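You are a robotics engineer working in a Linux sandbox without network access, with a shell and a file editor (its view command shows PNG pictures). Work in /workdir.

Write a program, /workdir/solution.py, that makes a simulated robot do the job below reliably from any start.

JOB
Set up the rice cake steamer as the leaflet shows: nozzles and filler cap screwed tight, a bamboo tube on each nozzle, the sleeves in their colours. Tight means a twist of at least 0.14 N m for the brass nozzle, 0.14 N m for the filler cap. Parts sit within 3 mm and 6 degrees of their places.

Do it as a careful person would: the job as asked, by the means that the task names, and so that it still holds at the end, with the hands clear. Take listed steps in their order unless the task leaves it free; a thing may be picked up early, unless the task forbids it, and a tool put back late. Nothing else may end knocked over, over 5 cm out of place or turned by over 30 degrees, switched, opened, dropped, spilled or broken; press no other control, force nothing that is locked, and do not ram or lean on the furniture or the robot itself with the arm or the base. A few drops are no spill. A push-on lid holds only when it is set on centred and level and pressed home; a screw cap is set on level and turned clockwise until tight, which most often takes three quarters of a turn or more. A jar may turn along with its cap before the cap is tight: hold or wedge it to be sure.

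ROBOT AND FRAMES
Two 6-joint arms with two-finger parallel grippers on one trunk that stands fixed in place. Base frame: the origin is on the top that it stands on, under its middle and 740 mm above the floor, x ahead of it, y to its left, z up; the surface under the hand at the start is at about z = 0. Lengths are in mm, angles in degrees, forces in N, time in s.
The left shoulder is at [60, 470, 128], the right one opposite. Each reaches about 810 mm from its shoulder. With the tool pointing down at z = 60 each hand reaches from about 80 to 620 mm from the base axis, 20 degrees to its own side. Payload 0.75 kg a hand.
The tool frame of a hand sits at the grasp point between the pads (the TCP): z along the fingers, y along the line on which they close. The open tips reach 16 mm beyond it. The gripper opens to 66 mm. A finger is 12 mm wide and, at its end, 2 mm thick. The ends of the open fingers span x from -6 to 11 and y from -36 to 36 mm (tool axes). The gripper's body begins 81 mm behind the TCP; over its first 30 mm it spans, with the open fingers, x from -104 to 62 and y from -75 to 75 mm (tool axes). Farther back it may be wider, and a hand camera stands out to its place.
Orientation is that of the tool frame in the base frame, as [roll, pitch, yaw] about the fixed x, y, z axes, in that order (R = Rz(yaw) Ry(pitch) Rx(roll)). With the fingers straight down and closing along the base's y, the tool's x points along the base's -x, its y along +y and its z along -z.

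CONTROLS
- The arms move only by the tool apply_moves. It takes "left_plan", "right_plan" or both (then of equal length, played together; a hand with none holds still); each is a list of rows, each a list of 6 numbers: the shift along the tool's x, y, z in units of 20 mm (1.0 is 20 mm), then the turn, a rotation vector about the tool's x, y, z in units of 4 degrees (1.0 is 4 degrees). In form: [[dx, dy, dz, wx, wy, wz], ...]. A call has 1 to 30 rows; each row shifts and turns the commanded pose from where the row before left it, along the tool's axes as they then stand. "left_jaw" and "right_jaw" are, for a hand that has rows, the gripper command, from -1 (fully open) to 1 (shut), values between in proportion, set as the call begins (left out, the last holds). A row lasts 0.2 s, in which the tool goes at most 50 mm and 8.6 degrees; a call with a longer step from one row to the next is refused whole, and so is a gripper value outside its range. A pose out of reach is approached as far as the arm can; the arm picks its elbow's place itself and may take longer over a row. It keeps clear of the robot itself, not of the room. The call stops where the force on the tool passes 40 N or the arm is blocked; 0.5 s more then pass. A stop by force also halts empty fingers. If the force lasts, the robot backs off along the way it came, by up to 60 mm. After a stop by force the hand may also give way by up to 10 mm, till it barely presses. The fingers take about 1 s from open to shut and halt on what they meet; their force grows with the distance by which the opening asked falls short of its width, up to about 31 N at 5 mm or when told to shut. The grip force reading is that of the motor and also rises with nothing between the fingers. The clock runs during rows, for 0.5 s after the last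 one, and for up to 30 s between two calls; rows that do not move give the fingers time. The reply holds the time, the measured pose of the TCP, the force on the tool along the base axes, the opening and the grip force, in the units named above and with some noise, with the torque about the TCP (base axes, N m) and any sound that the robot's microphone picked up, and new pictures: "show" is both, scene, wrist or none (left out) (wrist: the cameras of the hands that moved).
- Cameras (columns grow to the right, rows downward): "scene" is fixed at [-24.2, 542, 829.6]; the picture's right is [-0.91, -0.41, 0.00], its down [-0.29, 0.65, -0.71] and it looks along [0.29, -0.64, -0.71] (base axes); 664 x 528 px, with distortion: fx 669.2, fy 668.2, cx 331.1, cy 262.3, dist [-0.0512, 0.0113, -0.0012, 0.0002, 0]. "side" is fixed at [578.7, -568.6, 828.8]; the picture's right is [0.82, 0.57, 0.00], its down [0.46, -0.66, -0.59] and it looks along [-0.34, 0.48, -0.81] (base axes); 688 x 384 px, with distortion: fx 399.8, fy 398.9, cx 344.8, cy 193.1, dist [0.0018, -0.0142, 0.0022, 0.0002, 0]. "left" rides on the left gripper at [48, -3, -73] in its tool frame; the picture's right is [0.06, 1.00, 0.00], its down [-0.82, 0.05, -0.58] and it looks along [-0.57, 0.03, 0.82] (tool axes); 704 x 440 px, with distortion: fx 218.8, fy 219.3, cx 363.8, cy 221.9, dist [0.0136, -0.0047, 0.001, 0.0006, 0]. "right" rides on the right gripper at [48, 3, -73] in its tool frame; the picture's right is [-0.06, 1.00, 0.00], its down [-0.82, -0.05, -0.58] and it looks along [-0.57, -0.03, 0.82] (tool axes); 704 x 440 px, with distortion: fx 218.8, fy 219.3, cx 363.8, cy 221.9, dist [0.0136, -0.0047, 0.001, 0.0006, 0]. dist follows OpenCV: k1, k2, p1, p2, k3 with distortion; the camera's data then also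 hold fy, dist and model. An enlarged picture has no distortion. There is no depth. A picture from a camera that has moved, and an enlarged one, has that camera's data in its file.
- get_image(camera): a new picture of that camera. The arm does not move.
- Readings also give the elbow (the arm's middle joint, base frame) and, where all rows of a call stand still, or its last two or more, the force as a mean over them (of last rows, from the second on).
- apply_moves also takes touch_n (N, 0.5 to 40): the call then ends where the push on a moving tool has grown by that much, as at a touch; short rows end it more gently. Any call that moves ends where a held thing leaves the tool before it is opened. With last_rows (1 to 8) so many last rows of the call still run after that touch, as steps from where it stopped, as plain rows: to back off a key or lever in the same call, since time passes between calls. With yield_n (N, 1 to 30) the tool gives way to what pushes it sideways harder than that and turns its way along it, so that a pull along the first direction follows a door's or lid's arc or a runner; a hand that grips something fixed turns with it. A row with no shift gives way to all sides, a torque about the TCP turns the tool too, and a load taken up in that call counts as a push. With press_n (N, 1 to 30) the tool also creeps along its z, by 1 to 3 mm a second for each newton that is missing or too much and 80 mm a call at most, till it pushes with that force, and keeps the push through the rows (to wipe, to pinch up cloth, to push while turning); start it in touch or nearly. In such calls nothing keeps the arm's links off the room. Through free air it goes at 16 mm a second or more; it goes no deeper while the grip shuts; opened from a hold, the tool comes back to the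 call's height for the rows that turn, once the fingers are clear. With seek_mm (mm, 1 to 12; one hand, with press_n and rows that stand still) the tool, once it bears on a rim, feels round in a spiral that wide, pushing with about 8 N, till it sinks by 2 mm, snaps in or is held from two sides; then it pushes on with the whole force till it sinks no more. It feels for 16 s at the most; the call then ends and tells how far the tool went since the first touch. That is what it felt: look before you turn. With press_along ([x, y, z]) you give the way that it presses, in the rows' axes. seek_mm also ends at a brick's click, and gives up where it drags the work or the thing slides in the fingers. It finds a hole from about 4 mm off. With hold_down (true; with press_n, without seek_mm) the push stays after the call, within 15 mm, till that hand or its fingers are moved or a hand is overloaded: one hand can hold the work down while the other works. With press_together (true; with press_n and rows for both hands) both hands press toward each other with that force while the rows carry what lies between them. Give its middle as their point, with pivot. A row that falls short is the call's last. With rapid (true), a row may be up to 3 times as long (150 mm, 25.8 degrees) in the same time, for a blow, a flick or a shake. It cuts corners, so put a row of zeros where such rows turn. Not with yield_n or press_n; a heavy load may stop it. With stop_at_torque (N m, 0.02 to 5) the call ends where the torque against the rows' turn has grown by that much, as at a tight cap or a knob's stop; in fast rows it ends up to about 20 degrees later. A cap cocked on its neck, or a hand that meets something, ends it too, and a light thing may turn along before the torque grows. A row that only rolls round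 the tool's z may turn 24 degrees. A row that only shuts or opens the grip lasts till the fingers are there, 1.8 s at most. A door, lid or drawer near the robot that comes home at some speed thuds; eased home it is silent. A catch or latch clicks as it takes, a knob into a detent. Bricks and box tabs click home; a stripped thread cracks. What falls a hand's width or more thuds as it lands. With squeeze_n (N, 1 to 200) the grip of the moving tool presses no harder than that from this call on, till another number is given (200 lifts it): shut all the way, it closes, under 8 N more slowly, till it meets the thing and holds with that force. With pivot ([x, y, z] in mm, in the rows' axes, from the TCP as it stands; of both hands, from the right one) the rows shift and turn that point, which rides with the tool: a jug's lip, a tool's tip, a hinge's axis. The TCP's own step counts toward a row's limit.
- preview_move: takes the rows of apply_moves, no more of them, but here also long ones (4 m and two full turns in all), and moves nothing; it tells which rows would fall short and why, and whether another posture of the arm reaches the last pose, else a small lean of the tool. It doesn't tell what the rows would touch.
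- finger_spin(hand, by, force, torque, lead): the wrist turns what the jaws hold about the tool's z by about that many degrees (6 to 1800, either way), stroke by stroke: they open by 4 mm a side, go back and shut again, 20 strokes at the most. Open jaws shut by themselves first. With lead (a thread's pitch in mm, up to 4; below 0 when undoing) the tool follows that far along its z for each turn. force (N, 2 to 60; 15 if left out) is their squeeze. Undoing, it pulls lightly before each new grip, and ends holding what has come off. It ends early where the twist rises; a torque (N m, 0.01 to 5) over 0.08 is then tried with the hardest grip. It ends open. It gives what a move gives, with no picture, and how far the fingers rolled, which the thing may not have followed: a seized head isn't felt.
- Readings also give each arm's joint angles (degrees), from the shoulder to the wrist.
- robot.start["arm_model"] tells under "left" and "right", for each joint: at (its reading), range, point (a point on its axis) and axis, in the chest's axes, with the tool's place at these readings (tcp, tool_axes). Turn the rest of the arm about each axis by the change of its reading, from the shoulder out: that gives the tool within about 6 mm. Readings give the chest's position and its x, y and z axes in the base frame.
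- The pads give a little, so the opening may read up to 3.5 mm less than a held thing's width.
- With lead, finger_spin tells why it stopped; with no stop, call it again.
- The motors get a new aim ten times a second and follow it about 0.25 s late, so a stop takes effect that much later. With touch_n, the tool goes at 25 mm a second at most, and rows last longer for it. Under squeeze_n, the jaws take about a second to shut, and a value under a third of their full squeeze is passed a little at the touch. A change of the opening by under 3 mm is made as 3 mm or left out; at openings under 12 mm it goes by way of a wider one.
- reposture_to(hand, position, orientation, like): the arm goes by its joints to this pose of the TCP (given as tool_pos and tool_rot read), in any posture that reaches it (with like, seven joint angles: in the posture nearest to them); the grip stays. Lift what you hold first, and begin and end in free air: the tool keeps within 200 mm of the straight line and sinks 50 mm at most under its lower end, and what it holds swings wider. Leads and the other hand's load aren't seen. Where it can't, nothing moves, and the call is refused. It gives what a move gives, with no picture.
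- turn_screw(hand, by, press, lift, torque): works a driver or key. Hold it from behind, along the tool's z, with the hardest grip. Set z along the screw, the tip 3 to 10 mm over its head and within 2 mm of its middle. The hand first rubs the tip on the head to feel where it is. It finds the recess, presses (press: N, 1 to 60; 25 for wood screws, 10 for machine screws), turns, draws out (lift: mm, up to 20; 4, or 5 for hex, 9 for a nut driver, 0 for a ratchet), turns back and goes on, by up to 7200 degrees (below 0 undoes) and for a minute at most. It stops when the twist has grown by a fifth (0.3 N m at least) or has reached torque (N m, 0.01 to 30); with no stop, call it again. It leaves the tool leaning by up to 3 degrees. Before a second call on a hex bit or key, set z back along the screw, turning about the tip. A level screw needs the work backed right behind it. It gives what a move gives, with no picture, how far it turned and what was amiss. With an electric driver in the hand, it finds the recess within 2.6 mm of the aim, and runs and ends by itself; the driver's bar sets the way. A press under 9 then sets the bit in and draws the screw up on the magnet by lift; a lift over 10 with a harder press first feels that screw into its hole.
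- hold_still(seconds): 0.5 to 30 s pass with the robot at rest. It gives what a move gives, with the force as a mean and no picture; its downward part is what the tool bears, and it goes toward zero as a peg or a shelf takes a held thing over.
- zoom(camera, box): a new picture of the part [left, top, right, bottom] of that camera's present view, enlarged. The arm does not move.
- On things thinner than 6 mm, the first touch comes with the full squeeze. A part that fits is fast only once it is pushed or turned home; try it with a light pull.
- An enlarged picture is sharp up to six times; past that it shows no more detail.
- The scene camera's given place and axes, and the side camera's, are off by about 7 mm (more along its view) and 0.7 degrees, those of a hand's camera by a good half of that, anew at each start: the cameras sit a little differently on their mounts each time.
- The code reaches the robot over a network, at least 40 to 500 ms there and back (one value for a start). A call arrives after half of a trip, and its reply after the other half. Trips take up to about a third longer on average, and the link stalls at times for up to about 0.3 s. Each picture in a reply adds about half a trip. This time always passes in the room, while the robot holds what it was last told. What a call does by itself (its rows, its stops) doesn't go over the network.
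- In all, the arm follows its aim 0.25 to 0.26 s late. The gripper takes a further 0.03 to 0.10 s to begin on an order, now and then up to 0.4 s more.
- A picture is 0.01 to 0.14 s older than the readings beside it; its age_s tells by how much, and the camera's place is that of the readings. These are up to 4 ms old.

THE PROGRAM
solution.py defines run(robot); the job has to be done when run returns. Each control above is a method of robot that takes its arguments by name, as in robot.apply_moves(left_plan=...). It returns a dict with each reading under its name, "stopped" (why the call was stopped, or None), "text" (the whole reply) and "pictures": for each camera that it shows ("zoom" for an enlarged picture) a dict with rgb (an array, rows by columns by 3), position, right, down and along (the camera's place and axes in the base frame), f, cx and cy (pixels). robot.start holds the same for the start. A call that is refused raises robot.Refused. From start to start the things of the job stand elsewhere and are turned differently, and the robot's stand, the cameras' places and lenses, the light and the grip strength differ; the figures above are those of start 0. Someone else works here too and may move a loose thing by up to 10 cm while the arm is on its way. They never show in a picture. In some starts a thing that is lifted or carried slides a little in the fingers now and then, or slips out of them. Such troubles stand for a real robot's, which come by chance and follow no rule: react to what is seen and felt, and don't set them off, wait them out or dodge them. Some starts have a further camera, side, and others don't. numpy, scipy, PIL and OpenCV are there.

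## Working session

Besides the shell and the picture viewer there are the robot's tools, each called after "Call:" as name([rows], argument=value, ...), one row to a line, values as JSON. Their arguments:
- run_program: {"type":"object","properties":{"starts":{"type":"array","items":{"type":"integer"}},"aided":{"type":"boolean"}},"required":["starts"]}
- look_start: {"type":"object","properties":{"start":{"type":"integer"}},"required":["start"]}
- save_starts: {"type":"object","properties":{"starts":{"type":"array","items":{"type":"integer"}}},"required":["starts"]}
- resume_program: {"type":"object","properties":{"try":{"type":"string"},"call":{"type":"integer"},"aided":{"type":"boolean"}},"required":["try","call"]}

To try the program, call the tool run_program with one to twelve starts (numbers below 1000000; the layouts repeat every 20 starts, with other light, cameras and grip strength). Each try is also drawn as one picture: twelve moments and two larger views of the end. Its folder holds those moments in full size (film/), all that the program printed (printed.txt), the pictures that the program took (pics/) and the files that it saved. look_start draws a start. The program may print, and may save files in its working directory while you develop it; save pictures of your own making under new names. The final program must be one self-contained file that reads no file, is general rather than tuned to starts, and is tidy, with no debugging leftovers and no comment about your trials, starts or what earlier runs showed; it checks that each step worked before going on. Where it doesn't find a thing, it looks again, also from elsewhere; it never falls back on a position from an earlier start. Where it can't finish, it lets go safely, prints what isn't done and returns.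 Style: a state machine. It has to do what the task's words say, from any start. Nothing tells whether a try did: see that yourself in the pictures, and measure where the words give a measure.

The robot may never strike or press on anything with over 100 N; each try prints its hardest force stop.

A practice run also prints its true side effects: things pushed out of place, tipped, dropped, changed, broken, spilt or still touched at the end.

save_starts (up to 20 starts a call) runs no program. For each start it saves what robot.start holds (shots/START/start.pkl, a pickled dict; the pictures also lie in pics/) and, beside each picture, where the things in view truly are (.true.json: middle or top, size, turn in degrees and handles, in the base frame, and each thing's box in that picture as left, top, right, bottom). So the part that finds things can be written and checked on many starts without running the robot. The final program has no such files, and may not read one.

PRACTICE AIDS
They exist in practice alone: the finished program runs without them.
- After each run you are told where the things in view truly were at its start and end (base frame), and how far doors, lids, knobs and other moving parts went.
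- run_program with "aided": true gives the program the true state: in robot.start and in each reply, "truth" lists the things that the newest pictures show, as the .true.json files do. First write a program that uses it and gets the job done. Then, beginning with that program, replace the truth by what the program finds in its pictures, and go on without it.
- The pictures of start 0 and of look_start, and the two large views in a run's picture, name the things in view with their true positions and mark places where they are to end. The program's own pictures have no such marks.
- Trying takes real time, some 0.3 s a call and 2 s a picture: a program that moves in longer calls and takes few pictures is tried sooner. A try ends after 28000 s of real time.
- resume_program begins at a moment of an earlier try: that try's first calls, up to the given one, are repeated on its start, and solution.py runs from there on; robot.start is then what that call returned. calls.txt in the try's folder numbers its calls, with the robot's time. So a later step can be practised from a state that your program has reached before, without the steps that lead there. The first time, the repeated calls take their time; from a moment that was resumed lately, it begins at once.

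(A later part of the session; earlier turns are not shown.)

```bash
cd /workdir && ls && wc -l src/*.py
```

```text
__pycache__
build.py
dev
pics
runs
shots
solution.py
src
start0
tile.py
v
  139 src/10_geometry.py
  306 src/20_fit.py
   67 src/30_shapes.py
  277 src/40_arm.py
  202 src/50_scene.py
  287 src/60_eyes.py
  249 src/70_hands.py
  296 src/80_job.py
 1823 total
```

```bash
cd /workdir && cat src/40_arm.py
```

```text
# ---------------------------------------------------------------- the arms

FULL_OPENING = 66.0
JOINT_STIFFNESS = np.array([200, 190, 260, 100, 170, 55]) * 1e3     # N mm for each radian
# A joint's friction, and the torque that holds it up besides: in N mm, and how they grow with each mm of reach.
JOINT_FRICTION = np.array([(380, 600, 1450, 110, 290, 40), (0, 3.65, 0, 0, 0, 0)])
JOINT_LOAD = np.array([(0, -300, -100, 0, 0, 0), (0, -0.55, 0, 0, 0, 0)])


class Link:
    """Makes the calls to the robot and keeps its newest readings."""

    def __init__(self, robot):
        self.robot, self.readings = robot, robot.start

    def call(self, control, **arguments):
        try:
            reply = getattr(self.robot, control)(**arguments)
        except self.robot.Refused as refusal:
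            raise Setback(f"{control} was refused: {refusal}") from None
        if "left_tool_pos" in reply:
            self.readings = reply
        return reply


class Arm:
    """One arm. Joint angles are as the motors read them; poses are true ones, by the calibrated errors."""

    def __init__(self, link, name):
        self.link, self.name = link, name
        self.side = 1 if name == "left" else -1
        self.shoulder = np.array([60.0, 470.0 * self.side, 128.0])
        right, along = unit(np.array([(0.059 * self.side, 0.9983, 0), (-0.5743, 0.034 * self.side, 0.8179)]))
        down = unit(np.cross(along, right))
        self.mount = pose(np.array([np.cross(down, along), down, along]).T, (47.7, -3.0 * self.side, -74.15))
        self.rest = joints_for(self.shoulder, pose(pointing(-self.side * 20 * DEG), (250, self.side * 400, 320)))
        self.lens = link.robot.start["pictures"][name]
        self.errors = np.zeros(15)      # joint offsets, twist of the camera on its mount, shift of the base
        self.held = None

    def reading(self, name):
        return self.link.readings[f"{self.name}_{name}"]

    @property
    def opening(self):
        return self.reading("opening")

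    @property
    def joints(self):
        roll, pitch, yaw = np.radians(self.reading("tool_rot"))
        tool = pose(about_z(yaw) @ about_y(pitch) @ turn([roll, 0, 0]), self.reading("tool_pos"))
        return joints_for(self.shoulder, tool)

    @property
    def tool(self):
        return self.chain(self.joints)[0]

    @property
    def aim(self):
        """Where the motors are told to go, going by the torques that they bring up."""
        joints, force = self.joints, np.array(self.reading("force"))
        tool, points, axes = chain(self.shoulder, joints)
        torques = np.r_[np.cross(axes, points[3] - points)[:3] @ force, axes[3:] @ self.reading("ft_torque") * 1e3]
        torques += np.cross(axes, tool[:3, 3] - points[3]) @ UP * max(0, force[2] - 7)
        return joints - torques / JOINT_STIFFNESS

    def lead(self, joints, way=0.0, force=0.0):
        """How far the aim has to be ahead of the joints to move them that way and to press down with the force."""
        tool, points, axes = chain(self.shoulder, joints)
        reach = np.array([1, np.hypot(*((points[3] + tool[:3, 3]) / 2 - self.shoulder)[:2])])
        torques = reach @ JOINT_LOAD + reach @ JOINT_FRICTION * np.clip(way / (0.1 * DEG), -1, 1)
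        return (torques - force * np.cross(axes, place(tool, PINCH) - points) @ UP) / JOINT_STIFFNESS

    @property
    def eye(self):
        """The camera's pose in the tool frame."""
        return nudge(self.errors[6:12], self.mount[:3, 3]) @ self.mount

    def chain(self, joints):
        return chain(self.shoulder + self.errors[12:], joints + self.errors[:6])

    def solve(self, tool):
        """Joint angles that put the tool at this pose, or None."""
        joints = joints_for(self.shoulder + self.errors[12:], tool) - self.errors[:6]
        return joints if (joints > JOINT_LOW).all() and (joints < JOINT_HIGH).all() else None

    def spheres(self, joints, opening):
        """Spheres that fill the hand, what it holds and the forearm."""
        tool, points, _ = self.chain(joints)
        centres = [*both_fingers(FINGER_SPHERES[:, :3], opening), PALM_SPHERES[:, :3]]
        radii = [FINGER_SPHERES[:, 3], FINGER_SPHERES[:, 3], PALM_SPHERES[:, 3]]
        forearm = np.c_[np.linspace(points[3], points[2], 6)[1:], np.full(5, 42.0)]
        return np.r_[np.c_[place(tool, np.concatenate(centres)), np.concatenate(radii)], forearm]

    def picture(self, target=None, radius=0.0):
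        """A picture from the hand's camera, enlarged to show this radius around the target."""
        width, height = self.lens["rgb"].shape[1::-1]
        if target is None:
            return self.view_of(self.link.call("get_image", camera=self.name)["pictures"][self.name])
        local = place(inverse(self.tool @ self.eye), target)
        depth = max(local[2], 20.0)
        rows = np.clip(self.lens["f"] * radius * np.linalg.norm(local) / depth ** 2, height / 12, height / 2)
        half = np.array([rows * width / height, rows])
        middle = np.array([self.lens["cx"], self.lens["cy"]]) + self.lens["f"] * local[:2] / depth
        middle = np.clip(middle, half, [width, height] - half)
        box = [int(round(edge)) for edge in np.r_[middle - half, middle + half]]
        return self.view_of(self.link.call("zoom", camera=self.name, box=box)["pictures"]["zoom"])

    def view_of(self, picture):
        view = View(picture)
        view.joints = joints_for(self.shoulder, view.pose @ inverse(self.mount))
        view.tool = self.chain(view.joints)[0]
        view.pose = view.tool @ self.eye
        for finger in both_fingers(FINGER_HULL, self.opening):
            view.mask(place(view.tool, finger), 2 + view.f / 100)
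        return view

    def rows_through(self, aims, pace):
        """The steps, as twists in tool axes, that take the motors' aim through these joint angles."""
        aims = [self.aim, *aims]
        rows, before = [], chain(self.shoulder, aims[0])[0]
        for start, end in zip(aims, aims[1:]):
            samples = [chain(self.shoulder, joints)[0] for joints in np.linspace(start, end, 7)]
            steps = np.array([twist_of(inverse(a) @ b) for a, b in zip(samples, samples[1:])]) * 6
            longest = max(np.linalg.norm(steps[:, 3:], axis=1).max() / 44,
                          np.linalg.norm(steps[:, :3], axis=1).max() / (8 * DEG))
            for joints in np.linspace(start, end, int(longest / pace) + 2)[1:]:
                after = chain(self.shoulder, joints)[0]
                rows.append(twist_of(inverse(before) @ after))
                before = after
        return rows

    def play(self, aims, pace=1.0, opening=None):
        rows = self.rows_through(aims, pace)
        for first in range(0, len(rows), 30):
            self.send(rows[first:first + 30], opening)

    def send(self, twists, opening=None, **options):
        """One call with a row for each twist. Tells whether it ended at the torque asked for."""
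        options[f"{self.name}_plan"] = [[*map(float, twist[3:] / 20), *map(float, twist[:3] / (4 * DEG))]
                                        for twist in twists]
        if opening is not None:
            options[f"{self.name}_jaw"] = float(np.clip(1 - 2 * opening / FULL_OPENING, -1, 1))
        stopped = self.link.call("apply_moves", **options)["stopped"]
        if stopped and not ("stop_at_torque" in options and "torque" in stopped):
            raise Setback(f"the {self.name} arm {stopped}")
        return bool(stopped)

    def set_jaws(self, opening):
        self.send([np.zeros(6)], opening)

    def reach(self, tool):
        joints = self.solve(tool)
        if joints is None:
            raise Setback(f"out of the {self.name} arm's reach")
        return joints

    def above(self, tool, rise):
        """Joint angles that put the tool this much higher, and nearer to the shoulder if it can't reach there."""
        back = unit((self.shoulder - tool[:3, 3]) * [1, 1, 0])
        for way in range(0, 120, 8):
            joints = self.solve(shift(*UP * rise + back * way) @ tool)
            if joints is not None and joints[2] > 33 * DEG:
                return joints
        raise Setback(f"out of the {self.name} arm's reach")

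    def glide(self, goal, pace=0.15, force=0.0):
        """Moves in a straight line, with the aim ahead by the joints' play, and presses down there with this force."""
        start, joints = self.tool, self.joints
        twist = twist_of(goal @ inverse(start), start[:3, 3])
        count = int(np.linalg.norm(twist[3:]) / 20) + 1
        path = [joints] + [self.reach(nudge(twist * (i + 1) / count, start[:3, 3]) @ start) for i in range(count)]
        aims = [end + self.lead(end, end - before, force) for before, end in zip(path, path[1:])]
        take_up = [] if force else [joints + self.lead(joints, path[1] - joints)]
        self.play(take_up + aims, pace)

    def miss(self, goal, point):
        """How far a point that rides with the tool is from where the goal would put it."""
        return place(self.tool, point) - place(goal, point)

    def settle(self, goal, point, tolerance, tries=6):
        """Comes down on the goal until that point lies within the tolerance of it, seen from above."""
        for _ in range(tries):
            self.glide(goal)
            miss = self.miss(goal, point)
            if np.hypot(*miss[:2]) < tolerance and abs(miss[2]) < 1.5:
                break

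    def eased(self, force):
        """An aim that only presses down with this force, and twists as it does now."""
        return np.r_[(self.joints + self.lead(self.joints, force=force))[:5], self.aim[5]]

    def roll(self, angle, step, **options):
        """Turns about the tool's axis; if it holds something, pressing lightly and following the thread."""
        count = int(abs(angle) / step) + 1
        sink = THREAD_PITCH * angle / (2 * np.pi) if self.held else 0.0
        rows = self.rows_through([self.eased(3.0)], 1.0) if self.held and count > 1 else []
        return self.send(rows + [np.array([0, 0, angle, 0, 0, sink]) / count] * count + [np.zeros(6)], **options)

    def twist(self):
        """The torque with which the wrist turns clockwise, in N m."""
        return -np.dot(self.reading("ft_torque"), chain(self.shoulder, self.joints)[0][:3, 2])

    def let_go(self, opening):
        """Stops pushing, but not twisting, and opens."""
        self.play([self.eased(0.0)], opening=opening)
        self.set_jaws(opening)


class Calibration:
    """Estimates an arm's errors and the boiler's place from sightings of the boiler and of the fingertips."""

    SPREAD = np.r_[np.array([1, 1, 1, 2.5, 3, 3]) * DEG, np.full(3, 0.4 * DEG), np.full(3, 5.0), np.full(3, 1.5)]
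    FLOOR = np.diag(np.r_[np.full(3, 0.08 * DEG), np.full(3, 0.3)] ** 2)

    def __init__(self, arms, boiler):
        self.arms = arms
        self.place = np.r_[heading(boiler), boiler[:2, 3]]
        self.sightings = []     # (arm, joints, boiler's pose in the camera, covariance)
        self.fingertips = {}    # for each arm, their middle in the camera's frame
        self.covariance = np.diag(np.r_[self.SPREAD, self.SPREAD, 0.2, 20, 20] ** 2)

    @property
    def boiler(self):
        return pose(about_z(self.place[0]), (*self.place[1:], 0))

    def slopes(self, arm, joints):
        """How the boiler's seen twist, less its own, changes with each unknown."""
        tool, points, axes = arm.chain(joints)
        axes = np.r_[axes, tool[:3, :3].T]
        points = np.r_[points, [place(tool, arm.mount[:3, 3])] * 3]
        slopes, first = np.zeros((6, 33)), 15 * self.arms.index(arm)
        slopes[:, first:first + 9] = np.c_[axes, np.cross(axes, place(self.boiler, BOILER_PIVOT) - points)].T
        slopes[3:, first + 9:first + 15] = np.c_[tool[:3, :3], np.eye(3)]
        slopes[2:5, 30:] = -np.eye(3)
        return slopes

    def mismatch(self, arm, joints, local):
        seen = arm.chain(joints)[0] @ arm.eye @ local
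        return twist_of(seen @ inverse(self.boiler), place(self.boiler, BOILER_PIVOT))

    def doubt(self, arm, joints):
        """Covariance of where the boiler will appear from this posture."""
        slopes = self.slopes(arm, joints)
        return slopes @ self.covariance @ slopes.T + self.FLOOR

    def add_sighting(self, arm, view, fit):
        """Takes a fit of the boiler in, unless it contradicts the others."""
        axes = np.kron(np.eye(2), fit.pose[:3, :3])
        noise = axes @ np.linalg.inv(fit.information + 1e-6 * np.eye(6)) @ axes.T + self.FLOOR
        local = inverse(view.pose) @ fit.pose
        error = self.mismatch(arm, view.joints, local)
        if error @ np.linalg.solve(noise + self.doubt(arm, view.joints), error) > 50:
            return False
        self.sightings.append((arm, view.joints, local, noise))
        self.update()
        return True

    def update(self):
        prior = np.r_[self.SPREAD, self.SPREAD, 1.0, 300, 300] ** -2.0
        for _ in range(4):
            normal, pull = np.diag(prior), prior * np.r_[self.arms[0].errors, self.arms[1].errors, np.zeros(3)]
            terms = [(self.slopes(arm, joints), self.mismatch(arm, joints, local), noise)
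                     for arm, joints, local, noise in self.sightings]
            for arm, middle in self.fingertips.items():
                slopes, first = np.zeros((3, 33)), 15 * self.arms.index(arm)
                slopes[:, first + 6:first + 12] = np.c_[np.cross(np.eye(3), arm.eye[:3, :3] @ middle).T, np.eye(3)]
                terms.append((slopes, place(arm.eye, middle) - FINGERTIPS, 0.3 ** 2 * np.eye(3)))
            for slopes, error, noise in terms:
                weighted = slopes.T @ np.linalg.inv(noise)
                normal += weighted @ slopes
                pull += weighted @ error
            self.covariance = np.linalg.inv(normal)
            step = self.covariance @ pull
            for arm, part in zip(self.arms, (step[:15], step[15:30])):
                arm.errors = arm.errors - part
            self.place = self.place - step[30:]
```

```bash
cd /workdir && cat src/70_hands.py
```

```text
# ---------------------------------------------------------------- handling the parts

# How high above its foot a part is pinched, and how wide it is there.
HOLDS = {"cap": (12.0, 37.0), "nozzle": (10.5, 31.0), "tube": (45.0, 30.0), "sleeve": (30.0, 40.0),
         "stud": (84.5, 11.0), "neck": (84.5, 21.0)}
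TUBE_TOP_HOLD = 98.0
DEPTHS = {"cap": 4.0, "nozzle": 4.0, "tube": 4.0, "sleeve": 12.0}      # how far a part goes on by its own weight
JAW_ROOM = 15.0
ROLL_RANGE = 162 * DEG
TIGHT = 0.14            # N m
MOST_PUSH = 31.0        # N


def grip_for(kind, lean, height=None):
    """A part's pose in the tool frame when the tool leans by this much from the part's axis."""
    rotation = pointing(0, lean)
    return inverse(pose(rotation, UP * (height or HOLDS[kind][0]) - rotation @ PINCH))


def pinch_height(grip):
    return place(inverse(grip), PINCH)[2]


def is_like(grip, other, distance, angle):
    change = inverse(other) @ grip
    return np.linalg.norm(twist_of(change, UP * pinch_height(grip))[3:]) < distance and tilt(change) < angle


@dataclass
class Stance:
    """A way for an arm to hold a part at some place; the lower the cost the better."""
    cost: float
    frame: np.ndarray       # the part's pose, spun about its axis to suit the hand
    grip: np.ndarray

    @property
    def tool(self):
        return self.frame @ inverse(self.grip)


class Hands:
    """Takes parts, puts them down, and screws, pushes or slides them home."""

    def __init__(self, scene, eyes):
        self.scene, self.eyes = scene, eyes

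    def stance(self, arm, part, frame, grip, rise, without=(), pushing=False):
        """The best way to come straight down by rise to where the hand holds the part at this frame, or None."""
        clearance = self.scene.gauge(arm, HOLDS[part.kind][1] + JAW_ROOM, [part, *without], alone=True, floor=-5)
        stances = []
        for spin in np.arange(0, 360, 15) * DEG:
            spun = frame @ pose(about_z(spin))
            tool = spun @ inverse(grip)
            postures = [arm.solve(shift(0, 0, z) @ tool) for z in np.linspace(0, rise, int(rise / 25) + 2)]
            if any(joints is None for joints in postures):
                continue
            gap = min(map(clearance, postures))
            if gap > 1.5:
                askew = np.sin(heading(tool @ pose(pointing(0).T)) - postures[0][0]) ** 2
                stances.append(Stance(max(map(strain, postures)) + 12 / gap + pushing * 2 * askew, spun, grip))
        return min(stances, key=lambda stance: stance.cost, default=None)

    def approach(self, arm, part, stance):
        """Brings the open fingers down around a part and shuts them."""
        clear = max(other.top for other in [part, *self.scene.mounted(part.site)]) - place(stance.tool, PINCH)[2] + 14

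        def tool():
            return aligned(part.pose, stance.frame) @ inverse(stance.grip)

        self.scene.make_way(arm)
        self.scene.travel(arm, arm.above(stance.tool, clear + 35), opening=HOLDS[part.kind][1] + JAW_ROOM)
        if part.site is None:
            self.eyes.sight(arm, part, 22)
        arm.settle(shift(0, 0, clear) @ tool(), PINCH, 2.5)
        if part.site is None:
            self.eyes.sight(arm, part, 3)
        else:
            self.eyes.follow(arm, part)
        arm.glide(shift(0, 0, 7) @ tool(), 0.25)
        arm.settle(tool(), PINCH, 1.2, tries=3)
        self.grasp(arm, part, aligned(part.pose, stance.frame))

    @staticmethod
    def has_hold(arm):
        arm.set_jaws(0)
        return abs(arm.opening - HOLDS[arm.held.kind][1]) < 4

    def grasp(self, arm, part, frame):
        arm.held, part.grip = part, inverse(arm.tool) @ frame
        if not self.has_hold(arm):
            raise Setback(f"the fingers missed {part}")
        part.grip = inverse(arm.tool) @ frame
        part.grip[1, 3] -= place(part.grip, UP * pinch_height(part.grip))[1]

    def lift(self, arm):
        tool = arm.tool
        for z in (4, 10, 18):
            arm.glide(shift(0, 0, z) @ tool, 0.1)
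        arm.play([arm.above(tool, 45)], 0.3)

    def release(self, arm):
        part = arm.held
        part.pose, part.grip, arm.held = arm.tool @ part.grip, None, None
        arm.let_go(HOLDS[part.kind][1] + JAW_ROOM)

    def withdraw(self, arm):
        """Rises straight up till the hand, and what it holds, is clear."""
        clearance, tool = self.scene.gauge(arm), arm.tool
        postures = itertools.takewhile(lambda joints: joints is not None,
                                       (arm.solve(shift(0, 0, z) @ tool) for z in range(0, 150, 6)))
        rise = 6 * np.argmax([min(11, round(clearance(joints))) for joints in postures] or [0])
        if rise > 12:
            arm.glide(shift(0, 0, 8) @ tool)
        if rise:
            arm.glide(shift(0, 0, rise) @ tool, 0.3)

    def get_clear(self, arm):
        """Frees the hand after a setback. It keeps hold only of a part that is not on the boiler."""
        part = arm.held
        if part and (part.site is not None or not self.has_hold(arm)):
            self.release(arm)
            if part.site is None:
                self.scene.forget(part)
        self.withdraw(arm)

    def hover(self, arm, stance, rise):
        """Brings the held part over its place."""
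        self.scene.make_way(arm)
        self.scene.travel(arm, arm.above(stance.tool, rise + 50), pace=0.7)
        self.check_grip(arm, stance)

    def check_grip(self, arm, stance):
        self.eyes.sight_held(arm)
        if not is_like(arm.held.grip, stance.grip, 5, 6 * DEG):
            raise Setback(f"{arm.held} slid in the fingers")

    def put_down(self, arm, stance):
        part, frame = arm.held, stance.frame
        arm.glide(shift(0, 0, 22) @ frame @ inverse(part.grip), 0.3)
        self.check_grip(arm, stance)
        tool = frame @ inverse(part.grip)
        arm.settle(shift(0, 0, 6) @ tool, part.grip[:3, 3], 2.0)
        arm.glide(tool, 0.1)
        arm.glide(tool, 0.1, force=7.0)
        self.release(arm)
        part.pose = pose(None, (*part.pose[:2, 3], frame[2, 3]))
        self.withdraw(arm)

    def enter(self, arm, stance):
        """Lowers the held part along the seat's axis till its foot is past the rim of what it goes on."""
        part = arm.held
        rim, depth = RIMS[part.kind] - SEATS[part.kind], DEPTHS[part.kind]

        def tool(height):
            return stance.frame @ shift(0, 0, height) @ inverse(part.grip)

        arm.glide(tool(rim + 15), 0.3)
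        self.check_grip(arm, stance)
        arm.glide(tool(rim + 8))
        arm.settle(tool(rim + 3), part.grip[:3, 3], 0.7)
        arm.glide(tool(rim - depth), 0.08)
        for sideways in [np.zeros(3), *1.5 * circle(6)]:
            arm.glide(shift(*sideways) @ tool(rim - depth), 0.08, force=4.0)
            if arm.miss(tool(rim - depth), part.grip[:3, 3])[2] < 0.6 * depth:
                return
        raise Setback(f"{part} did not go on")

    def regrip(self, arm, part):
        """Lets go of a part that is being screwed on, turns the wrist back, and grips the part squarely again."""
        self.leave(arm, part)
        grip = grip_for(part.kind, 0)
        if tilt(arm.tool @ grip) > 3 * DEG:
            arm.glide(aligned(part.pose, arm.tool @ grip) @ inverse(grip))
        arm.roll(-ROLL_RANGE - arm.joints[5], 24 * DEG)
        self.eyes.follow(arm, part)
        frame = aligned(part.pose, arm.tool @ grip)
        arm.settle(frame @ inverse(grip), PINCH, 1.0, tries=3)
        self.grasp(arm, part, frame)

    def leave(self, arm, part):
        self.release(arm)
        part.pose = self.scene.boiler @ shift(*SITES[part.site] + UP * part.seat)

    def screw(self, arm, part):
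        """Turns the held part, stroke by stroke, till it is tight."""
        if not is_like(part.grip, grip_for(part.kind, 0), 2.5, 2.5 * DEG):
            self.regrip(arm, part)
        for _ in range(8):
            start = arm.joints[5]
            stopped = arm.roll(ROLL_RANGE - start, 18 * DEG, stop_at_torque=0.13)
            tight = (stopped or arm.twist() > 0.12) and self.tighten(arm)
            part.seat = max(SEATS[part.kind], part.seat - THREAD_PITCH * (arm.joints[5] - start) / (2 * np.pi))
            if tight:
                return self.leave(arm, part)
            self.regrip(arm, part)
        raise Setback(f"{part} does not get tight")

    def tighten(self, arm):
        """Turns on in small steps. Tells whether the twist got, and stayed, well past tight."""
        held = 0
        for _ in range(24):
            twist = arm.twist()
            held = held + 1 if twist > TIGHT + 0.11 else 0
            if held == 3:
                return True
            if arm.joints[5] > ROLL_RANGE + 6 * DEG:
                break
            arm.roll((1.2 if twist > 0.2 else 2.5) * DEG, 4 * DEG)
        return False

    def push(self, arm, part, seat):
        """Presses the held tube straight down with a growing force, till it goes no farther."""
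        force, still = 9.0, 0
        for _ in range(30):
            height = place(inverse(seat), (arm.tool @ part.grip)[:3, 3])[2]
            goal = seat @ shift(0, 0, height) @ inverse(part.grip)
            arm.glide(goal, force=force)
            sunk = -arm.miss(goal, PINCH)[2]
            still = still + 1 if sunk < 0.6 and force >= MOST_PUSH else 0
            if still == 2:
                break
            force = min(MOST_PUSH, force + (3.0 if sunk < 2 else 1.0))
        self.leave_home(arm, part)

    def straighten(self, arm, part, seat):
        """Brings the top of the held tube over its foot."""
        arm.settle(seat @ inverse(part.grip), PINCH, 0.6, tries=4)
        self.leave_home(arm, part)

    def slide(self, arm, part, seat):
        """Takes the held sleeve down its tube to the collar."""
        height = place(inverse(seat), (arm.tool @ part.grip)[:3, 3])[2]
        for z in np.linspace(height, 0, int(abs(height) / 15) + 2)[1:]:
            arm.glide(seat @ shift(0, 0, z) @ inverse(part.grip))
        arm.glide(seat @ inverse(part.grip), force=7.0)
        self.leave_home(arm, part)

    def leave_home(self, arm, part):
        part.seat = SEATS[part.kind]
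        self.leave(arm, part)

    def tow(self, arm, way):
        """Pulls the boiler along the table by the held stud."""
        start = arm.tool
        for share in (0.5, 1.0, 1.0):
            arm.glide(shift(*way * share) @ start, 0.1)
        self.scene.move_boiler(shift(*(arm.tool - start)[:2, 3], 0) @ self.scene.boiler)
        self.release(arm)
        self.withdraw(arm)
```

```bash
cd /workdir && cat src/80_job.py
```

```text
# ---------------------------------------------------------------- the job

ORDER = ("cap", "nozzle", "tube", "sleeve")
SCREWED = ("cap", "nozzle")
LEANS = np.array([0, 8, 16, 24, 32, 40]) * DEG
SCREWING_REACH = 554.0      # from the shoulder, with the hand upright
MOST_TOWED = 40.0
MOST_SETBACKS = 8           # for one step
MOST_CHOICES = 90           # for the whole job


@dataclass
class Move:
    """An arm takes a part to a site, or, with no site, to a spot from which it is taken anew."""
    cost: float
    arm: Arm
    part: Part
    pick: Stance
    place: Stance = None
    site: int = None


def cheapest(options):
    return min(filter(None, options), key=lambda option: option.cost, default=None)


class Planner:
    """Chooses the part, the arm and the grip."""

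    def __init__(self, scene, hands):
        self.scene, self.hands = scene, hands

    def at_site(self, arm, part, grip, site):
        rise = RIMS[part.kind] - SEATS[part.kind] + 15
        return self.hands.stance(arm, part, self.scene.seat(site, part.kind), grip, rise, self.scene.mounted(site),
                                 pushing=part.kind == "tube")

    def at_spot(self, arm, part, grip, frame):
        rise = part.shape.high - pinch_height(grip) + 15
        return self.hands.stance(arm, part, frame, grip, rise, self.scene.mounted(part.site))

    def moves(self, part, origin, site=None, spot=None):
        """The ways to take the part from the origin to the site, or else to the spot."""
        leans = LEANS[:1] if spot is None and part.kind in SCREWED else LEANS
        for arm, lean in itertools.product(self.scene.arms, leans):
            grip = grip_for(part.kind, lean)
            pick = self.at_spot(arm, part, grip, origin)
            end = pick and (self.at_site(arm, part, grip, site) if spot is None else self.at_spot(arm, part, grip, spot))
            if end:
                yield Move(pick.cost + end.cost + 0.5 * (lean / (25 * DEG)) ** 2, arm, part, pick, end, site)

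    def spots(self, part):
        """Level places where a part can be left for a while."""
        scene = self.scene
        return [spot for spot in [scene.boiler @ shift(0, 0, LID.high), *scene.vacated]
                if all(np.linalg.norm((other.middle - spot[:3, 3])[:2]) > 45 for other in scene.parts if other.grip is None)]

    def first_move(self, parts, site):
        """The first move of the easiest way to get one of these parts to the site."""
        ways = [move for part in parts for move in self.moves(part, part.pose, site)]
        if not ways or cheapest(ways).cost > 5:
            for part in parts:
                for spot in self.spots(part):
                    second = cheapest(self.moves(part, spot, site))
                    first = second and cheapest(self.moves(part, part.pose, spot=spot))
                    if first:
                        first.cost += second.cost + 1
                        ways.append(first)
        if not ways:
            raise Setback(f"{parts[0]} can't be brought to its place")
        return cheapest(ways)

    def hold(self, part, height=None):
        """The easiest way to take hold of something on the boiler."""
        moves = []
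        for arm, lean in itertools.product(self.scene.arms, LEANS[:1] if part.kind in SCREWED else LEANS):
            pick = self.at_spot(arm, part, grip_for(part.kind, lean, height), part.pose)
            moves.append(pick and Move(pick.cost + 0.5 * (lean / (25 * DEG)) ** 2, arm, part, pick, site=part.site))
        if not any(moves):
            raise Setback(f"{part} can't be gripped on the boiler")
        return cheapest(moves)

    def pull(self):
        """The bare stud that is farthest beyond the reach of an upright hand, and the way it should go; or None."""
        scene, pulls = self.scene, []
        room = MOST_TOWED - np.linalg.norm((scene.boiler - scene.boiler_origin)[:2, 3])
        for site in range(len(SITES)):
            stud = Part("neck" if site == FILLER else "stud", scene.boiler @ shift(*SITES[site]), site=site)
            toward = (scene.nearest_arms(stud.middle)[0].shoulder - stud.middle) * [1, 1, 0]
            excess = np.linalg.norm(toward) - SCREWING_REACH
            if excess > 0 and room > 6 and not scene.mounted(site):
                pulls.append((excess, stud, unit(toward) * min(excess + 12, room)))
        return max(pulls, key=lambda pull: pull[0])[1:] if pulls else None


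class Job:
    """The state machine. Each state is a method that returns the next one."""

    def __init__(self, robot):
        self.link = Link(robot)
        self.scene = Scene([Arm(self.link, "left"), Arm(self.link, "right")])
        self.eyes = Eyes(self.scene)
        self.hands = Hands(self.scene, self.eyes)
        self.planner = Planner(self.scene, self.hands)
        self.colours = None     # of the sleeves, site by site
        self.move = None
        self.setbacks = 0       # since the last step was done
        self.choices = 0

    def run(self, state=None):
        state = state or self.get_bearings
        while state:
            try:
                state = state()
            except Setback as setback:
                print(f"Setback: {setback}")
                self.setbacks += 1
                state = self.recover if self.setbacks <= MOST_SETBACKS else self.give_up

    def steps_left(self):
        """The leaflet's steps that are not done, as (kind, site), the sites farthest from the loose parts first."""
        scene, steps = self.scene, []
        for kind in ORDER:
            sites = [FILLER] if kind == "cap" else list(range(FILLER))
            loose = [part.middle for part in scene.parts if part.kind == kind and part.site is None]
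            if loose:
                shoulder = scene.nearest_arms(np.mean(loose, axis=0))[0].shoulder
                sites.sort(key=lambda site: -np.linalg.norm(scene.seat(site, kind)[:3, 3] - shoulder))
            steps += [(kind, site) for site in sites if not any(part.done for part in scene.mounted(site, kind))]
        return steps

    def judge(self, arm, part):
        """Looks at a mounted part. It is done if it is fast and well in place; after setbacks, if it is in place."""
        for each in self.eyes.inspect(arm, part):
            each.done = each.fast and self.scene.misfit(each) < (0.65 if self.setbacks < 2 and not each.done else 0.87)

    def get_bearings(self):
        """Finds the leaflet and the boiler, calibrates the arms on it, and reads the leaflet."""
        self.eyes.find_leaflet()
        self.eyes.find_boiler()
        calibration = Calibration(self.scene.arms, self.scene.boiler)
        for arm in self.scene.arms:
            self.eyes.calibrate(arm, calibration)
        self.scene.boiler_origin = self.scene.boiler
        self.colours = self.eyes.find_leaflet()
        return self.choose

    def find_boiler(self):
        expected = self.scene.boiler
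        self.eyes.find_boiler()
        if np.linalg.norm((self.scene.boiler - expected)[:2, 3]) > 25:
            self.scene.boiler_origin = self.scene.boiler
        return self.choose

    def find_parts(self):
        self.eyes.search()
        return self.choose

    def choose(self):
        """Picks what to do next."""
        scene, steps = self.scene, self.steps_left()
        self.choices += 1
        if self.choices > MOST_CHOICES:
            return self.give_up
        if scene.boiler_astray:
            return self.find_boiler
        if any(arm.held for arm in scene.arms):
            return self.put_aside if self.move.site is None or self.setbacks == 5 else self.set_on
        if scene.missing():
            return self.find_parts
        if any(part.site is not None and not part.done for part in scene.parts):
            return self.take_hold
        if not steps:
            return self.review
        if self.planner.pull():
            return self.pull_boiler
        kind, site = steps[0]
        self.move = self.planner.first_move(scene.loose(kind, self.colours[site] if kind == "sleeve" else None), site)
        return self.fetch

    def pull_boiler(self):
        """Draws the boiler a little nearer, so that a part can be screwed onto its far stud."""
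        stud, way = self.planner.pull()
        move = self.planner.hold(stud)
        self.hands.approach(move.arm, stud, move.pick)
        self.scene.boiler_astray = True
        self.hands.tow(move.arm, way)
        return self.choose

    def fetch(self):
        move = self.move
        self.hands.approach(move.arm, move.part, move.pick)
        if move.part.kind != "tube" and move.part.pose[2, 3] < TRAY_TOP:
            self.scene.vacated.append(move.part.pose)
        self.hands.lift(move.arm)
        return self.put_aside if move.site is None else self.set_on

    def put_aside(self):
        """Stands the part on the spot that was planned, or else on any."""
        arm, part = self.move.arm, self.move.part
        spots = [self.move.place.frame] if self.move.site is None and not self.setbacks else self.planner.spots(part)
        stance = cheapest(self.planner.at_spot(arm, part, part.grip, spot) for spot in spots)
        if not stance:
            raise Setback(f"there is nowhere to put {part}")
        self.hands.hover(arm, stance, 0)
        self.hands.put_down(arm, stance)
        return self.choose

    def set_on(self):
        """Carries the part to its site and sets it on."""
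        arm, part, site = self.move.arm, self.move.part, self.move.site
        stance = self.planner.at_site(arm, part, part.grip, site)
        if not stance:
            return self.put_aside
        if part.kind in SCREWED and is_like(part.grip, grip_for(part.kind, 0), 2.5, 2.5 * DEG):
            stance.frame = stance.frame @ pose(about_z(arm.reach(stance.tool)[5] + 150 * DEG))
        self.hands.hover(arm, stance, RIMS[part.kind] - SEATS[part.kind])
        self.eyes.sight_boiler(arm)
        stance.frame = aligned(self.eyes.sight_seat(arm, site, part.kind), stance.frame)
        self.hands.enter(arm, stance)
        part.site, part.seat, part.fast, self.move.place = site, RIMS[part.kind] - DEPTHS[part.kind], False, stance
        return self.fasten

    def take_hold(self):
        """Looks again at a part that is on the boiler but not home, and grips it if that is still so."""
        part = min((part for part in self.scene.parts if part.site is not None and not part.done),
                   key=lambda part: part.seat)
        self.judge(self.scene.nearest_arms(part.middle)[0], part)
        if part.done:
            return self.choose
        only_askew = part.kind == "tube" and part.fast and (part.seat < SEATS["tube"] + 1.8
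                                                            or self.scene.mounted(part.site, "sleeve"))
        self.move = move = self.planner.hold(part, TUBE_TOP_HOLD if only_askew else None)
        move.place = move.pick
        if part.kind in SCREWED:
            move.pick.frame = move.pick.frame @ pose(about_z(move.arm.reach(move.pick.tool)[5] - 150 * DEG))
        self.hands.approach(move.arm, part, move.pick)
        if part.kind in SCREWED:
            part.fast = False
            move.arm.roll(-ROLL_RANGE - move.arm.joints[5], 12 * DEG)
        return self.fasten

    def fasten(self):
        arm, part = self.move.arm, self.move.part
        seat = aligned(self.scene.seat(part.site, part.kind), self.move.place.frame)
        if part.kind in SCREWED:
            self.hands.screw(arm, part)
        elif part.kind == "sleeve":
            self.hands.slide(arm, part, seat)
        elif pinch_height(part.grip) > TUBE_TOP_HOLD - 10:
            self.hands.straighten(arm, part, seat)
        else:
            self.hands.push(arm, part, seat)
        part.fast = True
        self.hands.withdraw(arm)
        return self.check

    def check(self):
        self.judge(self.move.arm, self.move.part)
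        for part in self.scene.mounted(self.move.site):
            if not part.done:
                raise Setback(f"{part} is not home")
        self.setbacks = 0
        return self.choose

    def review(self):
        """Looks once more at what is uppermost at each site."""
        for site in range(len(SITES)):
            part = max(self.scene.mounted(site), key=lambda part: part.seat)
            self.judge(self.scene.nearest_arms(part.middle)[0], part)
        return self.choose if self.steps_left() else self.finish

    def recover(self):
        for arm in self.scene.arms:
            self.hands.get_clear(arm)
        return self.choose if self.colours else self.get_bearings

    def give_up(self):
        """Puts down what is held, and says what is not done."""
        for arm in self.scene.arms:
            with suppress(Setback):
                self.hands.get_clear(arm)
                if arm.held:
                    self.put_aside()
            with suppress(Setback):
                self.scene.park(arm)
        print("Not done:", ", ".join(f"the {kind} at place {site + 1}" for kind, site in self.steps_left()))

    def finish(self):
        for arm in self.scene.arms:
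            self.scene.park(arm)
        print("The steamer is set up.")


def run(robot):
    Job(robot).run()
```

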